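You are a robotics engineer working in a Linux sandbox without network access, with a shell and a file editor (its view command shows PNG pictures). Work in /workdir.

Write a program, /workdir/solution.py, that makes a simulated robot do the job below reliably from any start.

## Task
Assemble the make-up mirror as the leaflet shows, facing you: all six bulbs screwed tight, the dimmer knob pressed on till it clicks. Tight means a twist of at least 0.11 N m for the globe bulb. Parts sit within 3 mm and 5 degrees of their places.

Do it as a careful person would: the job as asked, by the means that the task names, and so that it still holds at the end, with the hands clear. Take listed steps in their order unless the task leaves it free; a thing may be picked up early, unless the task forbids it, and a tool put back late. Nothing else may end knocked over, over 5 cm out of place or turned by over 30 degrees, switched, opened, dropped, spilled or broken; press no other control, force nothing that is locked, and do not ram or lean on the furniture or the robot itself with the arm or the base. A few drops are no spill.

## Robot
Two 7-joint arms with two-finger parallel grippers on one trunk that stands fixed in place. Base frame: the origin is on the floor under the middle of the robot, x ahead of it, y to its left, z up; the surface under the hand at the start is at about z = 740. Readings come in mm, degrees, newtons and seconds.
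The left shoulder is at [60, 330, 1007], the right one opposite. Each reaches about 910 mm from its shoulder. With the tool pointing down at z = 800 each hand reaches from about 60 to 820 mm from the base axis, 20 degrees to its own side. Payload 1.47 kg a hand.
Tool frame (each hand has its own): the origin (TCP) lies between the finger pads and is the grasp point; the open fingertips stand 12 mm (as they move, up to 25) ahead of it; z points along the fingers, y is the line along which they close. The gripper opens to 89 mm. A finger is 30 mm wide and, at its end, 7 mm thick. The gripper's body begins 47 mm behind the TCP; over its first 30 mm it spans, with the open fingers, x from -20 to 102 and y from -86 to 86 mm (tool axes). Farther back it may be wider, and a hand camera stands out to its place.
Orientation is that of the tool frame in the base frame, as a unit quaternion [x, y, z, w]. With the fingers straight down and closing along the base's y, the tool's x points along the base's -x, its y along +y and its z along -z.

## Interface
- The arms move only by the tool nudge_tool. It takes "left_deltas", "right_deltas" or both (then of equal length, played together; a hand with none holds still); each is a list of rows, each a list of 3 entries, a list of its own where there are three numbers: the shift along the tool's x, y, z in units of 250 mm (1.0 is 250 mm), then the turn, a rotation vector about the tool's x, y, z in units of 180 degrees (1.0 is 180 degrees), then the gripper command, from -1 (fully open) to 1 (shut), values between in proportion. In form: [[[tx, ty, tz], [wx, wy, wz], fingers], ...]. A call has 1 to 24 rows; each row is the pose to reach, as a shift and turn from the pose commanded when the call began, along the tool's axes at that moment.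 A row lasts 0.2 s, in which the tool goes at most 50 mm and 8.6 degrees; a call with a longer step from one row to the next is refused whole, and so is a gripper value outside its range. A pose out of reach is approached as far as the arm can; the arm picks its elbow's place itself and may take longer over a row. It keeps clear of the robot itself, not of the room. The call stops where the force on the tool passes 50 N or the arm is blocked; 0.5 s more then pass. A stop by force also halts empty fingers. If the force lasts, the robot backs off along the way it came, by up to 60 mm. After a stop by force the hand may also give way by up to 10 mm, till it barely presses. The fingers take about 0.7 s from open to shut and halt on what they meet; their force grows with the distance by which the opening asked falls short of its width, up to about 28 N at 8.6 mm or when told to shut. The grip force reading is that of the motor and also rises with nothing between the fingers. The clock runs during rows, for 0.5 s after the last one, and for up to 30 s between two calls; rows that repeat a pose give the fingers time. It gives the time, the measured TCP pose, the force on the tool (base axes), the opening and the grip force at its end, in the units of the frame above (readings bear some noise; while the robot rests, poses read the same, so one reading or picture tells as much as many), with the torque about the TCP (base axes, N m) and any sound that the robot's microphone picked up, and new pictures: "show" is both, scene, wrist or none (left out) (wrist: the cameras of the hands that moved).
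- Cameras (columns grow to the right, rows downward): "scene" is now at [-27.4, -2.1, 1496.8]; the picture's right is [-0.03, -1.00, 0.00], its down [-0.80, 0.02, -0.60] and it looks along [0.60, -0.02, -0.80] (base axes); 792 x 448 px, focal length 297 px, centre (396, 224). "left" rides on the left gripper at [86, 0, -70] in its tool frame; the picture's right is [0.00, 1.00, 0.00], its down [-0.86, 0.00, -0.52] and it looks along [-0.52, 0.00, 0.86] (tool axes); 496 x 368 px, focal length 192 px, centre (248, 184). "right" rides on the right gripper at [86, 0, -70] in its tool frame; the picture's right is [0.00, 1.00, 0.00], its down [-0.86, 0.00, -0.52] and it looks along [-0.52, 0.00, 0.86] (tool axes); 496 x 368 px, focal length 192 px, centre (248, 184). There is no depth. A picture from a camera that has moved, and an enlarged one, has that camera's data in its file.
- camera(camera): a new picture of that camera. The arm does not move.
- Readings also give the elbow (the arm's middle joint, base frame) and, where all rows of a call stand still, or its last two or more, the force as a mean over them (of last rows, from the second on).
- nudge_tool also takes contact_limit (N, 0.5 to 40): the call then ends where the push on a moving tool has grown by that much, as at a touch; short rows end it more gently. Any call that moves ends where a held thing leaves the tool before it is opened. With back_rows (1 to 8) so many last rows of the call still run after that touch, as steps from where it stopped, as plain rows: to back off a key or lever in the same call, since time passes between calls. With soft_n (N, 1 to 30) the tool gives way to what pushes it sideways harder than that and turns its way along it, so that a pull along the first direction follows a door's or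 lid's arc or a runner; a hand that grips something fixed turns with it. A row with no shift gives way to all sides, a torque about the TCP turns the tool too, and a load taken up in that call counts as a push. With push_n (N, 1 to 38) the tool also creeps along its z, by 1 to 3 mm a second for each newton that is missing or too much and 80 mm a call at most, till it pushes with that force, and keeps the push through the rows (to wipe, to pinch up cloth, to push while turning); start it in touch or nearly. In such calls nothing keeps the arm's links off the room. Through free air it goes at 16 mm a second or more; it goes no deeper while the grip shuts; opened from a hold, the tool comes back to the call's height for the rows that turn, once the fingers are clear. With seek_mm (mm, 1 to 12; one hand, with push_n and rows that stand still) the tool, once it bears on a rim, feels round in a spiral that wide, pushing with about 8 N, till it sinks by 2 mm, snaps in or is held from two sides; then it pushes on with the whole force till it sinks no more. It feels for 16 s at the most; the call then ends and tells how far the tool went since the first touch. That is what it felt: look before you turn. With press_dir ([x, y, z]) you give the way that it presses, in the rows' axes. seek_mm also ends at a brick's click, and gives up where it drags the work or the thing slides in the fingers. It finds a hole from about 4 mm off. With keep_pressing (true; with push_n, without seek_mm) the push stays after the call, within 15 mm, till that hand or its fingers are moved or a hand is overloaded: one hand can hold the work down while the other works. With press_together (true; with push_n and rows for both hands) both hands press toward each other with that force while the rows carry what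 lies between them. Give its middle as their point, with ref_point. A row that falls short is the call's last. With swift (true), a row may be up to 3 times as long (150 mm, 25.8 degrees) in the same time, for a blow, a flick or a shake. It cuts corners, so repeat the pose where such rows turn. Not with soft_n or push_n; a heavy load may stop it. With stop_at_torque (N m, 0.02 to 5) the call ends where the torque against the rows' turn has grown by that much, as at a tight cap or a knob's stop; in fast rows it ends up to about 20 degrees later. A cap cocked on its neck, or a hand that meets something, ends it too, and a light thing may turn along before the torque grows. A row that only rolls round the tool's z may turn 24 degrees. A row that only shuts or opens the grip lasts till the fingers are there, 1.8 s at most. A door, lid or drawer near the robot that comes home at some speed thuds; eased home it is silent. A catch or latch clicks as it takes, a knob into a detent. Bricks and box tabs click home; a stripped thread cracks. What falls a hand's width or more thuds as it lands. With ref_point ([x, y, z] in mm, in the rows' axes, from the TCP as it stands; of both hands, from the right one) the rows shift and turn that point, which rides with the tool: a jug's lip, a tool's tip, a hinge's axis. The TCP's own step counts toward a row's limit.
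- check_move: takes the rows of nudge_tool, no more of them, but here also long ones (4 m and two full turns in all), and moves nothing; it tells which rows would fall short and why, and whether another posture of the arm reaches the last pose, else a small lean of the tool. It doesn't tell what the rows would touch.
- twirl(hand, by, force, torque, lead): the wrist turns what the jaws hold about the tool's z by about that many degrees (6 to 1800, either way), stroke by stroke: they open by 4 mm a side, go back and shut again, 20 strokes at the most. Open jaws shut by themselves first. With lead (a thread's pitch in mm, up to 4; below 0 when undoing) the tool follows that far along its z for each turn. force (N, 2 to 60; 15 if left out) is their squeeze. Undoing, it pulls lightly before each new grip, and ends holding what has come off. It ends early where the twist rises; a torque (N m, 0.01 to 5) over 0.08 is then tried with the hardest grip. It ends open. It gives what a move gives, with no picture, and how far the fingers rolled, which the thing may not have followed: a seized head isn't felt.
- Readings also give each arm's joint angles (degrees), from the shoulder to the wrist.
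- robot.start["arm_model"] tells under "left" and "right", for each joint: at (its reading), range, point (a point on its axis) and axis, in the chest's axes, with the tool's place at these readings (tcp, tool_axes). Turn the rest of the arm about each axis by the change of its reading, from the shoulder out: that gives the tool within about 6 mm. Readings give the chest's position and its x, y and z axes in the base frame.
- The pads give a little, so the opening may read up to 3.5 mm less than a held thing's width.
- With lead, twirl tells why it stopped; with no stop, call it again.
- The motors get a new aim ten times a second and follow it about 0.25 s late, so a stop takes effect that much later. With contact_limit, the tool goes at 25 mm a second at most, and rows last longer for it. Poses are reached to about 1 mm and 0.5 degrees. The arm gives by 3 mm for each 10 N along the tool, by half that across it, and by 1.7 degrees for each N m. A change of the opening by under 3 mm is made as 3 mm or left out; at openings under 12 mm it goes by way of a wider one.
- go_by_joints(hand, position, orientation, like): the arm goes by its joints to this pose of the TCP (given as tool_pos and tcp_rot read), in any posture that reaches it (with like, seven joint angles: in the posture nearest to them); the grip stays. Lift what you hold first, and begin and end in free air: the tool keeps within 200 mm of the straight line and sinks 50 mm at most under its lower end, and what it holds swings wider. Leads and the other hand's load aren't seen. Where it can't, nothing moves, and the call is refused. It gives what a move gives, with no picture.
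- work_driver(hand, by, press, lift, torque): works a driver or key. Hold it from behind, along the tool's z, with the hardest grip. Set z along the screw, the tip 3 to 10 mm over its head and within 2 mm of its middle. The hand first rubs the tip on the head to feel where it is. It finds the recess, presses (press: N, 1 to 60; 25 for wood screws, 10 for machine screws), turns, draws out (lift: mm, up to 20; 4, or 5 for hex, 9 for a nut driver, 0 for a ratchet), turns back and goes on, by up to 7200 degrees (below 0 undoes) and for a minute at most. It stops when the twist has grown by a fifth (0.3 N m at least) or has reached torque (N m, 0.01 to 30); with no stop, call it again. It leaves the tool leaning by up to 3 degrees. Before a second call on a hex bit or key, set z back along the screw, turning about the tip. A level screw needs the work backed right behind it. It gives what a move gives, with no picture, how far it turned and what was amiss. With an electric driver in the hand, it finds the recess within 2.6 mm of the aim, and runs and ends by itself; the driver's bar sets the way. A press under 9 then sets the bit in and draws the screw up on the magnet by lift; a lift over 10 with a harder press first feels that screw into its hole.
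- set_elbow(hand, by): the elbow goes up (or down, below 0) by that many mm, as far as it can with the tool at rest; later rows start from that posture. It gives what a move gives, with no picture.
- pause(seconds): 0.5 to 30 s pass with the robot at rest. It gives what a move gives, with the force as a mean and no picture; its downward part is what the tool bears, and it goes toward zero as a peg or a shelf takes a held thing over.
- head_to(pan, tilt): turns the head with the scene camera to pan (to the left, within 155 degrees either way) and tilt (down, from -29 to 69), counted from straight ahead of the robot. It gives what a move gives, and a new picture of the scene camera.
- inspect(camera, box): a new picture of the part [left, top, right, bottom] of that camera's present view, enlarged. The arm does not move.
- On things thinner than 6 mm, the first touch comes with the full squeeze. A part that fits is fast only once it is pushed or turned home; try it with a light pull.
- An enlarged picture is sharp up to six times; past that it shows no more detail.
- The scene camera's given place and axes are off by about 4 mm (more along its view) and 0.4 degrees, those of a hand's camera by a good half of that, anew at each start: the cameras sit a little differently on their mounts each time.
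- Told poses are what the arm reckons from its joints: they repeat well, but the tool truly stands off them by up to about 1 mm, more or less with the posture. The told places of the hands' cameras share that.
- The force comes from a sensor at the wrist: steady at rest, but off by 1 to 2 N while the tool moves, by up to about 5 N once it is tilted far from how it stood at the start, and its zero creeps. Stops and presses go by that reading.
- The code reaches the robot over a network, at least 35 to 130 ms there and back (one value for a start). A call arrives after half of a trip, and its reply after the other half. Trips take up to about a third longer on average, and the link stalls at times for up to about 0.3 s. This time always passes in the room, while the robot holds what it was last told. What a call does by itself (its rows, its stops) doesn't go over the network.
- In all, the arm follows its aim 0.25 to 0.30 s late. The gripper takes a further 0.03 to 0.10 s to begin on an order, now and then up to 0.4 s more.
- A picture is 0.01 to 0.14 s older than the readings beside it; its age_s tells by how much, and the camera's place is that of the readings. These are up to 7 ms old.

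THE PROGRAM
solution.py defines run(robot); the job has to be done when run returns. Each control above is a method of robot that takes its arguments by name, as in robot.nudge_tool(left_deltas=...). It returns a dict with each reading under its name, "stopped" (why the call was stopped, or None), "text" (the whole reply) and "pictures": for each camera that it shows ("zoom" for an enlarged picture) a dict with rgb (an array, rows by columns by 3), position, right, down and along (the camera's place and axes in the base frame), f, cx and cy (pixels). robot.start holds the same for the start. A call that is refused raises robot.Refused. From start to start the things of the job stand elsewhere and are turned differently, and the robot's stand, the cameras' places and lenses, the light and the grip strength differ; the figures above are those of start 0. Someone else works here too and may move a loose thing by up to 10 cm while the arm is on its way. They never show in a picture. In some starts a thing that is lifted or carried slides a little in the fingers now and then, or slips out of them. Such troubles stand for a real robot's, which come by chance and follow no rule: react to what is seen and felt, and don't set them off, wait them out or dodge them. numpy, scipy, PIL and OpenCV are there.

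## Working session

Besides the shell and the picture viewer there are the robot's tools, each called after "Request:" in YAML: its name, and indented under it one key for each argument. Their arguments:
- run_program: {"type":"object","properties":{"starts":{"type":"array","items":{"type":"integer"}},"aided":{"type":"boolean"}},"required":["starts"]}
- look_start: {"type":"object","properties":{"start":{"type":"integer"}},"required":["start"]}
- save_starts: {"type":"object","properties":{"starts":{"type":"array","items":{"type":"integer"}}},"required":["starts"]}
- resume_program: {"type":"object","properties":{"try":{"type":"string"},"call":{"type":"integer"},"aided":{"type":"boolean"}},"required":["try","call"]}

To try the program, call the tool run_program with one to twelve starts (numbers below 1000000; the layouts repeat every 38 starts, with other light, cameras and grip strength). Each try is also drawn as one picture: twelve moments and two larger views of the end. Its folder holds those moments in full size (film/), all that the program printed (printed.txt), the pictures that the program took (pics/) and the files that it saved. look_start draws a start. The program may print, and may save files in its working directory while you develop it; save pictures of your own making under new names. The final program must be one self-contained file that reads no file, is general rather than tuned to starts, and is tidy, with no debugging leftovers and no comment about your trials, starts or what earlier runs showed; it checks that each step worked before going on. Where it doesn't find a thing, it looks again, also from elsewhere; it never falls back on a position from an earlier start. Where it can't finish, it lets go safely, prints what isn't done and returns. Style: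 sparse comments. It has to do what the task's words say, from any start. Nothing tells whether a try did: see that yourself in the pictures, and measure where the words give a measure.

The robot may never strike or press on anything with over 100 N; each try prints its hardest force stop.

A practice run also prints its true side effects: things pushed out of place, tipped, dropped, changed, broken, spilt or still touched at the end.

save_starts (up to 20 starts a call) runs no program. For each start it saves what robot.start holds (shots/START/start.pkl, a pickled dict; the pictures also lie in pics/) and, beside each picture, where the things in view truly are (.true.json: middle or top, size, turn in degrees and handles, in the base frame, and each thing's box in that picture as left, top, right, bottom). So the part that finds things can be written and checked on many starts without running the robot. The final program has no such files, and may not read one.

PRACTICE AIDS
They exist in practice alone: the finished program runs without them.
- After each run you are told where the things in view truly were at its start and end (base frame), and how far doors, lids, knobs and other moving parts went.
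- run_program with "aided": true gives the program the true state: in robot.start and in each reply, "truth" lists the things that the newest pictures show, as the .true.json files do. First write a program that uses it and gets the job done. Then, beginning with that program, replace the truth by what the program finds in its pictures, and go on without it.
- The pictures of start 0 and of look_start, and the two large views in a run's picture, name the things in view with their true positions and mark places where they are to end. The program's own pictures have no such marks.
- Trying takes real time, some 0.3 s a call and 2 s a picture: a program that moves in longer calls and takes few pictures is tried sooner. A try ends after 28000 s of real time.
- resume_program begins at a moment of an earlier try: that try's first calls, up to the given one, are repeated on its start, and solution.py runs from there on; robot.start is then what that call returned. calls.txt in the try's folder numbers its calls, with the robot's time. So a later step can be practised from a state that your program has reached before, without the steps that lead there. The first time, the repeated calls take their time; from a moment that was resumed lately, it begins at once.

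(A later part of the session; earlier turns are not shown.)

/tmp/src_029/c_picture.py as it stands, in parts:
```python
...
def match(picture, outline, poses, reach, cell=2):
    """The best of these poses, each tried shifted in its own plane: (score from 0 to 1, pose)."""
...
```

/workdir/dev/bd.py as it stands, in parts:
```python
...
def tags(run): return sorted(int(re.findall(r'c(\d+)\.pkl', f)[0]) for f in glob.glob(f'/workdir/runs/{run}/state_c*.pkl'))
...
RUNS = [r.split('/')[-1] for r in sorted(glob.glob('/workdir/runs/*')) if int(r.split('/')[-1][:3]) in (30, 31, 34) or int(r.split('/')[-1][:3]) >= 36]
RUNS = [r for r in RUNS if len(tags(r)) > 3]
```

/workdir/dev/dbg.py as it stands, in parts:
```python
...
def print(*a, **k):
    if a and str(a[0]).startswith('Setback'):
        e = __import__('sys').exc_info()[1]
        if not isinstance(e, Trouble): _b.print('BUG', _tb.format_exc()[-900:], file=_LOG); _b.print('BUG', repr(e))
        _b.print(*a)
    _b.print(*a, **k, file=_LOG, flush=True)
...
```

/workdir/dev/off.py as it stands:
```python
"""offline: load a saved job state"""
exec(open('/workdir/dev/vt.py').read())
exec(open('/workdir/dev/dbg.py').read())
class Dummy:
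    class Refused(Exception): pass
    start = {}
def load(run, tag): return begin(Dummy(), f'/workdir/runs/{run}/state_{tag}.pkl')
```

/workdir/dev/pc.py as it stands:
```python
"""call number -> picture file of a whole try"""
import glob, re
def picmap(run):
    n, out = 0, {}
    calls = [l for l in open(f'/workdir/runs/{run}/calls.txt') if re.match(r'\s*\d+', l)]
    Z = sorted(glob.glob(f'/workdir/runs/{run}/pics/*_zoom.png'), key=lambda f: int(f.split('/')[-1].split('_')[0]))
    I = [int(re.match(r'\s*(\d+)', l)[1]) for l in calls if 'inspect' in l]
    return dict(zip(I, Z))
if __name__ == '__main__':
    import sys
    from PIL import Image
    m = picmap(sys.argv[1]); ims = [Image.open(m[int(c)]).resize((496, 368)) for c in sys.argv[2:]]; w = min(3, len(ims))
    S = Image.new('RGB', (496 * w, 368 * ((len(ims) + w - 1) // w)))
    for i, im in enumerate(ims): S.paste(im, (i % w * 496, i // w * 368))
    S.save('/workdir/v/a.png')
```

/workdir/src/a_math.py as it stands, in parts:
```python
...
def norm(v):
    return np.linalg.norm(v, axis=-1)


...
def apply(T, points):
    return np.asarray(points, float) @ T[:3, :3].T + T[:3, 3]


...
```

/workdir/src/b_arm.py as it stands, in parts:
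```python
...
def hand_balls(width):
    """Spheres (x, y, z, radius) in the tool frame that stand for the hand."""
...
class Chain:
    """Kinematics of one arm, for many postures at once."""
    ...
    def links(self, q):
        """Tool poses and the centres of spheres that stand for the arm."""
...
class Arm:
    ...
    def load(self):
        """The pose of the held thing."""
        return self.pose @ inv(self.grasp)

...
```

Request:
run_program:
  starts: [91,92,93,94]
  aided: true

```text
start 91: the program ran to its end; ended at 1080 s after 733 calls; force stops 0; side effects: none; picture: runs/037_start91/film.png
truly, at the start (base frame, mm): mirror foot middle [682.0, 60.0, 767.0], turned -9.0 degrees; mirror frame middle [431.0, 35.0, 789.0], turned -6.0 degrees; ring dish middle [585.0, 335.0, 761.0], turned -90.0 degrees; dimmer knob middle [497.0, -278.0, 757.0], turned 122.0 degrees; globe bulb middle [580.0, 159.0, 756.0], turned 12.0 degrees; globe bulb middle [660.0, 362.0, 767.0], turned 68.0 degrees; globe bulb middle [500.0, 334.0, 764.0], turned -73.0 degrees; globe bulb middle [512.0, -198.0, 765.0], turned -57.0 degrees; globe bulb middle [616.0, -282.0, 764.0], turned 126.0 degrees; globe bulb middle [593.0, -64.0, 756.0], turned 180.0 degrees; frame rest middle [430.0, 31.0, 756.0], turned -96.0 degrees; black bulb board middle [557.0, -253.0, 750.0], turned -91.0 degrees; grey bulb board middle [555.0, 305.0, 750.0], turned -90.0 degrees
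truly, at the end (base frame, mm): mirror foot middle [603.0, 7.0, 767.0], turned -90.0 degrees; mirror frame middle [624.0, 7.0, 913.0], turned -90.0 degrees; ring dish middle [584.0, 67.0, 773.0], turned -139.0 degrees; dimmer knob middle [581.0, -59.0, 770.0], turned -90.0 degrees; globe bulb middle [590.0, 81.0, 854.0], turned -90.0 degrees; globe bulb middle [590.0, 81.0, 944.0], turned 90.0 degrees; globe bulb middle [590.0, 81.0, 1034.0], turned -90.0 degrees; globe bulb middle [591.0, -67.0, 944.0], turned -90.0 degrees; globe bulb middle [591.0, -67.0, 854.0], turned 90.0 degrees; globe bulb middle [591.0, -67.0, 1034.0], turned 90.0 degrees; grey bulb board middle [555.0, 304.0, 750.0], turned -91.0 degrees; black bulb board middle [557.0, -255.0, 750.0], turned -90.0 degrees
Setback: the arm took another posture.
setbacks 1 fitted 10 tight 6 cpu 99

start 92: the program ran to its end; ended at 1266 s after 844 calls; force stops 0; side effects: none; picture: runs/037_start92/film.png
truly, at the start (base frame, mm): mirror foot middle [691.0, -126.0, 767.0], turned -7.0 degrees; mirror frame middle [406.0, -109.0, 789.0], turned 1.0 degrees; ring dish middle [565.0, 202.0, 761.0], turned 116.0 degrees; dimmer knob middle [569.0, -402.0, 757.0], turned 6.0 degrees; globe bulb middle [537.0, 100.0, 767.0], turned 93.0 degrees; globe bulb middle [414.0, 175.0, 756.0], turned -163.0 degrees; globe bulb middle [679.0, 64.0, 766.0], turned 134.0 degrees; globe bulb middle [480.0, -316.0, 764.0], turned 18.0 degrees; globe bulb middle [675.0, -363.0, 761.0], turned -55.0 degrees; globe bulb middle [637.0, -430.0, 765.0], turned 24.0 degrees; grey bulb board middle [555.0, 155.0, 750.0], turned -90.0 degrees; frame rest middle [406.0, -113.0, 756.0], turned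 -89.0 degrees
truly, at the end (base frame, mm): mirror foot middle [575.0, -88.0, 767.0], turned -90.0 degrees; mirror frame middle [597.0, -89.0, 913.0], turned -90.0 degrees; ring dish middle [557.0, -28.0, 773.0], turned 65.0 degrees; dimmer knob middle [553.0, -154.0, 770.0], turned -89.0 degrees; globe bulb middle [563.0, -15.0, 854.0], turned 90.0 degrees; globe bulb middle [563.0, -15.0, 944.0], turned -90.0 degrees; globe bulb middle [563.0, -15.0, 1034.0], turned 90.0 degrees; globe bulb middle [563.0, -163.0, 854.0], turned -90.0 degrees; globe bulb middle [563.0, -163.0, 944.0], turned -90.0 degrees; globe bulb middle [563.0, -163.0, 1034.0], turned -90.0 degrees; black bulb board middle [556.0, -390.0, 750.0], turned -89.0 degrees; frame rest middle [407.0, -113.0, 756.0], turned -89.0 degrees
Setback: the fingers missed the dish.
Setback: the bulb is not where it was.
setbacks 2 fitted 10 tight 6 cpu 129

start 93: the program ran to its end; ended at 1044 s after 692 calls; force stops 0; side effects: none; picture: runs/037_start93/film.png
truly, at the start (base frame, mm): mirror foot middle [572.0, -136.0, 767.0], turned -25.0 degrees; mirror frame middle [335.0, -65.0, 789.0], turned -2.0 degrees; ring dish middle [509.0, 246.0, 761.0], turned 115.0 degrees; dimmer knob middle [434.0, -394.0, 757.0], turned 7.0 degrees; globe bulb middle [434.0, 244.0, 764.0], turned -95.0 degrees; globe bulb middle [440.0, 175.0, 778.0], turned -90.0 degrees; globe bulb middle [624.0, 230.0, 759.0], turned -123.0 degrees; globe bulb middle [380.0, -362.0, 764.0], turned 60.0 degrees; globe bulb middle [406.0, -314.0, 764.0], turned 49.0 degrees; globe bulb middle [543.0, -326.0, 764.0], turned 19.0 degrees; black bulb board middle [453.0, -341.0, 750.0], turned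 -97.0 degrees; grey bulb board middle [455.0, 205.0, 750.0], turned -90.0 degrees; frame rest middle [335.0, -69.0, 756.0], turned -92.0 degrees; bulb mirror leaflet middle [795.0, 229.0, 873.0], turned -102.0 degrees; pyjama shorts middle [606.0, -566.0, 774.0], its own corners (two of the hem, then the upper outer ends) [[616.0, -521.0, 741.0], [487.0, -530.0, 741.0], [488.0, -634.0, 745.0], [636.0, -660.0, 742.0]], the middle of its top edge [530.0, -587.0, 741.0], 18% lying open
truly, at the end (base frame, mm): mirror foot middle [506.0, -41.0, 767.0], turned -90.0 degrees; mirror frame middle [528.0, -41.0, 913.0], turned -90.0 degrees; ring dish middle [489.0, 19.0, 773.0], turned 65.0 degrees; dimmer knob middle [484.0, -107.0, 770.0], turned -89.0 degrees; globe bulb middle [494.0, 33.0, 1034.0], turned 91.0 degrees; globe bulb middle [494.0, 33.0, 944.0], turned -90.0 degrees; globe bulb middle [494.0, 33.0, 854.0], turned -90.0 degrees; globe bulb middle [494.0, -115.0, 944.0], turned -90.0 degrees; globe bulb middle [494.0, -115.0, 854.0], turned -90.0 degrees; globe bulb middle [494.0, -115.0, 1034.0], turned 90.0 degrees; black bulb board middle [451.0, -340.0, 750.0], turned -98.0 degrees; grey bulb board middle [454.0, 205.0, 750.0], turned -90.0 degrees
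setbacks 0 fitted 10 tight 6 cpu 95

start 94: the program ran to its end; ended at 1117 s after 755 calls; force stops 0; side effects: none; picture: runs/037_start94/film.png
truly, at the start (base frame, mm): mirror foot middle [633.0, 34.0, 767.0], turned -89.0 degrees; mirror frame middle [431.0, 28.0, 789.0], turned 5.0 degrees; ring dish middle [635.0, 353.0, 761.0], turned -20.0 degrees; dimmer knob middle [682.0, -252.0, 749.0], turned -62.0 degrees; globe bulb middle [492.0, 265.0, 764.0], turned 117.0 degrees; globe bulb middle [719.0, 224.0, 756.0], turned -50.0 degrees; globe bulb middle [607.0, 253.0, 764.0], turned 22.0 degrees; globe bulb middle [389.0, -180.0, 759.0], turned -55.0 degrees; globe bulb middle [733.0, -88.0, 756.0], turned -112.0 degrees; globe bulb middle [580.0, -268.0, 764.0], turned -172.0 degrees; frame rest middle [431.0, 24.0, 756.0], turned -85.0 degrees; grey bulb board middle [552.0, 311.0, 750.0], turned -93.0 degrees; black bulb board middle [555.0, -235.0, 750.0], turned -90.0 degrees
truly, at the end (base frame, mm): mirror foot middle [607.0, 8.0, 767.0], turned -90.0 degrees; mirror frame middle [628.0, 8.0, 913.0], turned -90.0 degrees; ring dish middle [588.0, 67.0, 773.0], turned -49.0 degrees; dimmer knob middle [585.0, -58.0, 770.0], turned -90.0 degrees; globe bulb middle [594.0, 82.0, 854.0], turned -90.0 degrees; globe bulb middle [594.0, 82.0, 944.0], turned -90.0 degrees; globe bulb middle [594.0, 82.0, 1034.0], turned -90.0 degrees; globe bulb middle [595.0, -66.0, 944.0], turned -90.0 degrees; globe bulb middle [595.0, -66.0, 1034.0], turned -90.0 degrees; globe bulb middle [595.0, -66.0, 854.0], turned 90.0 degrees; grey bulb board middle [551.0, 312.0, 750.0], turned -93.0 degrees; black bulb board middle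 [555.0, -235.0, 750.0], turned -90.0 degrees
Setback: the arm took another posture.
setbacks 1 fitted 10 tight 6 cpu 103
```

```bash
cd /workdir; python3 dev/an.py 037 6 2>&1 | cut -c1-230 | head -120
```

```text
===== 037_start91
          knob at [583.4 -59.7 769.6] err [2.4 0.3 -0.4] yaw -89.5/-89.0 tilt 0.0/0 (#483)
      >> fit_bulb
      #494 t=737.7 go_b L like=[31 -26 9 148 -114 73 -38] off=1 p=[502.0 209.8 1183.5] F=[-0.8 0.1 -1.6] op=49.3 q=[29 -26 10 148 -114 73 -38] 
      #495 t=738.8 go_b L like=[23 -43 9 147 -103 82 -43] off=1 p=[427.8 347.7 1290.7] F=[-0.2 -0.2 -0.4] op=49.3 q=[24 -43 9 148 -103 83 -44] 
      #496 t=740.1 go_b L like=[15 -59 9 146 -92 92 -49] off=2 p=[302.4 459.0 1339.1] F=[0.2 -0.4 -0.1] op=49.3 q=[17 -59 9 146 -92 93 -49] 
      #497 t=742.3 go_b L like=[7 -76 9 145 -81 101 -54] off=25 p=[157.8 520.6 1330.4] F=[1.0 -0.5 0.9] op=49.3 q=[33 -72 7 145 -91 124 -53] 
Setback: the arm took another posture.
  forces [(10.2, '#124'), (10.6, '#123'), (11.2, '#122')] off [(11, '#84'), (19, '#216'), (25, '#497')]
  knob ['F=[-0.5 -0.8 13.4]', 'F=[-0.9 -1.9 17.3]'] lean ['5.77', '1.66']
===== 037_start92
      >> take left dish
      #108 t=152.3 nudg5 L  p=[565.6 201.9 849.2] F=[0.5 0.7 -0.2] op=66.8 
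      #110 t=153.4 nudg1 L  p=[564.3 201.5 809.9] F=[0.4 0.5 -0.1] op=66.8 
      #111 t=155.7 nudg8 L contact_limit=5 p=[564.7 202.0 777.8] F=[0.5 0.4 0.0] op=66.8 
      #112 t=157.0 nudg1 L  p=[565.6 202.1 777.7] F=[0.4 0.4 -0.1] op=0.0 
      #113 t=158.5 nudg1 L  p=[565.5 202.2 777.6] F=[0.3 0.4 -0.1] op=67.2 
Setback: the fingers missed the dish.
      #612 t=937.3 go_b R like=[-28 41 77 151 -121 105 144] off=3 p=[476.9 -161.7 870.2] F=[0.6 0.1 -0.2] op=49.2 q=[-27 38 76 151 -119 103 145] 
      #613 t=938.8 go_b R like=[-41 53 103 141 -91 109 126] off=3 p=[436.2 -159.3 915.3] F=[0.7 -0.2 -0.3] op=49.2 q=[-42 50 103 142 -90 106 126] 
      #614 t=940.2 go_b R like=[-53 65 129 132 -62 113 108] off=3 p=[365.1 -164.8 1017.5] F=[0.7 -0.4 -0.5] op=49.2 q=[-55 63 129 132 -61 111 106] 
      #615 t=941.6 go_b R like=[-66 61 110 125 -61 94 93] off=3 p=[462.5 -221.9 946.1] F=[-0.3 -0.6 -0.4] op=49.2 q=[-67 58 110 125 -60 91 92] 
      #616 t=942.9 go_b R like=[-77 60 91 118 -62 77 80] off=4 p=[540.2 -357.6 866.7] F=[0.3 0.1 -0.7] op=49.2 q=[-77 56 89 118 -59 74 78] 
      #617 t=944.0 nudg2 R  p=[540.3 -358.3 866.6] F=[0.0 -0.1 -0.4] op=49.2 
Setback: the bulb is not where it was.
  forces [(10.6, '#59'), (10.6, '#61'), (10.9, '#60')] off [(14, '#369'), (14, '#497'), (27, '#370')]
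  knob ['F=[0.8 -1.3 12.1]', 'F=[2.6 -2.3 16.2]'] lean ['5.03', '0.86']
===== 037_start93
  forces [(11.3, '#64'), (11.4, '#65'), (11.5, '#63')] off [(18, '#417'), (20, '#376'), (21, '#86')]
  knob ['F=[-1.7 -2.5 13.6]'] lean ['5.68', '1.50']
===== 037_start94
          knob at [586.6 -58.5 770.0] err [1.6 -0.5 0.0] yaw -89.6/-90.0 tilt 0.0/0 (#505)
      >> fit_bulb
      #515 t=770.0 go_b L like=[38 -25 1 146 -114 72 -38] off=2 p=[513.6 213.1 1183.0] F=[-1.5 -0.4 1.7] op=48.2 q=[36 -26 3 146 -114 71 -38] 
      #516 t=771.3 go_b L like=[29 -42 2 146 -103 81 -44] off=0 p=[442.1 358.2 1284.7] F=[-2.4 -1.1 1.3] op=48.2 q=[29 -42 2 146 -103 81 -44] 
      #517 t=773.3 go_b L like=[20 -59 4 145 -92 91 -49] off=1 p=[317.8 474.2 1330.7] F=[-2.5 -1.6 1.3] op=48.2 q=[21 -59 3 145 -92 92 -49] 
      #518 t=774.7 go_b L like=[11 -76 5 144 -81 100 -54] off=26 p=[172.1 537.0 1322.2] F=[-2.3 -1.8 0.9] op=48.2 q=[37 -74 3 144 -92 123 -53] 
Setback: the arm took another posture.
  forces [(11.3, '#61'), (11.3, '#62'), (11.8, '#60')] off [(12, '#171'), (13, '#354'), (26, '#518')]
  knob ['F=[-5.1 -1.8 14.1]', 'F=[-1.4 1.3 7.9]'] lean ['5.78', '1.61']
```

```bash
cd /workdir; cat > /tmp/q.py <<'EOF'
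exec(open('/workdir/dev/bd.py').read())
rows=[]
for run in RUNS:
    if int(run[:3])<34: continue
    job=load(run,f'c{tags(run)[0]}')
    for l in open(f'/workdir/runs/{run}/log.txt'):
        m=re.match(r'#(\d+) t=\S+ go_b (\w) like=\[(.*?)\].* q=\[(.*?)\]',l)
        if m:
            a=job.left if m[2]=='L' else job.right
            like=np.radians(np.array(m[3].split(),float)); q=np.radians(np.array(m[4].split(),float))
            T,c=a.chain.links(like); c2=a.chain.links(q)[1]
            hand=apply(T,hand_balls(50)[:,:3])
            self_gap=(norm(hand[:,None]-c[None,:6])-Chain.RADII[:6]-hand_balls(50)[:,3:]).min()
            rows.append((norm(c-c2).max(),run,m[1],m[2],np.degrees(like).round(),c[4].round(),T[:3,3].round(),round(self_gap)))
print(len(rows))
for r in sorted(rows,key=lambda r:-r[0])[:14]: print(round(r[0]),*r[1:])
print('most backward elbows')
for r in sorted(rows,key=lambda r:r[5][0])[:14]: print(round(r[0]),*r[1:])
print('least self gap')
for r in sorted(rows,key=lambda r:r[7])[:8]: print(round(r[0]),*r[1:])
print('nearest to those')
for r in sorted(rows,key=lambda r:norm(r[6]*(1,1 if r[3]=='L' else -1,1)-(165,530,1325)))[:8]: print(round(r[0]),*r[1:])
EOF
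python3 /tmp/q.py
```

```text
2266
307 034_start7 676 R [ 11. -69.   1. 120. -34.  66.  16.] [-199. -334. 1160.] [ 272. -391. 1420.] 332
126 037_start91 497 L [  7. -76.   9. 145. -81. 101. -54.] [-204.  399. 1135.] [ 154.  524. 1331.] 231
126 037_start94 518 L [ 11. -76.   5. 144. -81. 100. -54.] [-198.  421. 1133.] [ 168.  539. 1324.] 237
54 034_start7 678 R [-37. -40.  17. 113. -76.  -8.  68.] [ -33. -187. 1255.] [ 493. -300. 1496.] 356
31 034_start4 221 L [ 88. -86. -76. 160. -85.  79.  38.] [111. 626. 997.] [376. 229. 843.] 187
26 034_start4 229 L [ 85. -72. -79. 154. -86.  79.  65.] [  94.  623. 1065.] [411. 319. 821.] 217
26 034_start4 230 L [ 79. -65. -77. 150. -85.  86.  90.] [  66.  616. 1102.] [414. 417. 837.] 232
25 034_start4 220 L [ 54. -70. -41. 160. -59.  88.  46.] [ -45.  590. 1117.] [333. 393. 944.] 126
25 037_start91 308 L [-48.  42.  92.  97. -44. 103. 135.] [ 253.  464. 1196.] [ 506.  222. 1002.] 258
24 034_start7 615 L [ 99. -45. -55. 123. -91.  85. -18.] [ 161.  529. 1209.] [ 578.  284. 1143.] 336
23 036_start52 263 L [ 100.  -64.  -78.  167. -101.   52.    6.] [ 168.  593. 1106.] [331. 116. 834.] 174
23 036_start50 290 L [ 70. -62. -66. 154. -81.  66.  67.] [  30.  605. 1127.] [444. 355. 898.] 220
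22 037_start94 477 L [ 108.  -28.  -74.  137. -108.   65.   59.] [ 170.  466. 1252.] [580. 200. 998.] 331
22 034_start7 202 L [-52.  66.  75.  85. -34.  83.  48.] [ 270.  535. 1074.] [606. 286. 858.] 332
most backward elbows
5 036_start48 700 R [  7. -70.   7. 121. -32.  67.  16.] [-204. -311. 1151.] [ 263. -355. 1416.] 323
126 037_start91 497 L [  7. -76.   9. 145. -81. 101. -54.] [-204.  399. 1135.] [ 154.  524. 1331.] 231
307 034_start7 676 R [ 11. -69.   1. 120. -34.  66.  16.] [-199. -334. 1160.] [ 272. -391. 1420.] 332
126 037_start94 518 L [ 11. -76.   5. 144. -81. 100. -54.] [-198.  421. 1133.] [ 168.  539. 1324.] 237
4 036_start48 699 R [  2. -61.   5. 124. -21.  75.  11.] [-174. -289. 1191.] [ 318. -366. 1305.] 281
5 036_start48 512 R [-15. -65.  25. 148. -27.  96.   7.] [-169. -203. 1157.] [ 221. -422. 1112.] 114
0 036_start48 511 R [ -6. -55.  30. 150. -46.  87.  12.] [-159. -241. 1194.] [ 300. -412. 1141.] 157
4 036_start48 701 R [ 14. -50.  19. 128. -54.  69.  31.] [-150. -321. 1222.] [ 383. -268. 1322.] 306
7 036_start48 329 R [  1. -49.  32. 145. -22.  33. 129.] [-149. -268. 1215.] [ 428. -133. 1154.] 280
4 037_start91 498 L [ 19. -62.   5. 140. -61. 113. -35.] [-147.  444. 1194.] [ 215.  493. 1227.] 166
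8 037_start91 496 L [ 15. -59.   9. 146. -92.  92. -49.] [-144.  422. 1208.] [ 301.  463. 1340.] 258
8 037_start94 519 L [ 22. -63.   2. 139. -61. 113. -35.] [-143.  458. 1188.] [ 219.  499. 1225.] 170
6 034_start7 254 L [ 16. -54. -37. 134.  -3.  74. -34.] [-141.  458. 1191.] [ 357.  445. 1114.] 228
0 036_start48 510 R [  3. -45.  35. 152. -64.  78.  17.] [-138. -273. 1226.] [ 382. -334. 1144.] 194
least self gap
7 034_start4 219 L [ 19. -54.  -6. 159. -32.  97.  53.] [-122.  446. 1218.] [223. 422. 976.] 66
5 036_start48 278 L [-41. -27.  23. 165.  62.  81. 126.] [ -10.  297. 1298.] [306. 222. 891.] 84
7 037_start93 660 R [ 46. -45.  -3. 164. -56. 105.   4.] [ -87. -422. 1253.] [ 285. -411. 1014.] 93
0 037_start93 661 R [ 29. -44.  -3. 153. -38. 101.   3.] [-104. -373. 1256.] [ 260. -406. 1010.] 93
2 036_start52 488 R [ 65.  -5.  -5. 161. -93. 158. -22.] [  37. -285. 1304.] [ 284. -271. 1207.] 108
5 036_start48 512 R [-15. -65.  25. 148. -27.  96.   7.] [-169. -203. 1157.] [ 221. -422. 1112.] 114
0 036_start48 277 L [-10. -28. -10. 157.  50.  75. 110.] [ -47.  366. 1286.] [344. 245. 952.] 115
12 036_start51 204 L [-106.   94.   98.  143.  -40.  103.  -63.] [ 36. 624. 949.] [269. 310. 872.] 120
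nearest to those
126 037_start94 518 L [ 11. -76.   5. 144. -81. 100. -54.] [-198.  421. 1133.] [ 168.  539. 1324.] 237
126 037_start91 497 L [  7. -76.   9. 145. -81. 101. -54.] [-204.  399. 1135.] [ 154.  524. 1331.] 231
4 037_start91 498 L [ 19. -62.   5. 140. -61. 113. -35.] [-147.  444. 1194.] [ 215.  493. 1227.] 166
8 037_start94 519 L [ 22. -63.   2. 139. -61. 113. -35.] [-143.  458. 1188.] [ 219.  499. 1225.] 170
8 037_start91 496 L [ 15. -59.   9. 146. -92.  92. -49.] [-144.  422. 1208.] [ 301.  463. 1340.] 258
6 037_start94 517 L [ 20. -59.   4. 145. -92.  91. -49.] [-135.  445. 1206.] [ 316.  473. 1332.] 264
307 034_start7 676 R [ 11. -69.   1. 120. -34.  66.  16.] [-199. -334. 1160.] [ 272. -391. 1420.] 332
4 036_start52 447 R [-87. -30.  46. 104.  -2. 113.  26.] [ 121. -184. 1263.] [ 290. -492. 1157.] 217
```

```bash
cd /workdir && wc -l src/*.py && ls runs | tail -12
```

```text
   107 src/a_math.py
   410 src/b_arm.py
   276 src/c_picture.py
   147 src/d_parts.py
   208 src/e_find.py
   344 src/f_bench.py
   155 src/g_job.py
   172 src/h_foot.py
   140 src/i_frame.py
   195 src/j_bulbs.py
   108 src/k_run.py
  2262 total
034_start7
034_start8
034_start9
035_start7
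036_start48
036_start50
036_start51
036_start52
037_start91
037_start92
037_start93
037_start94
```

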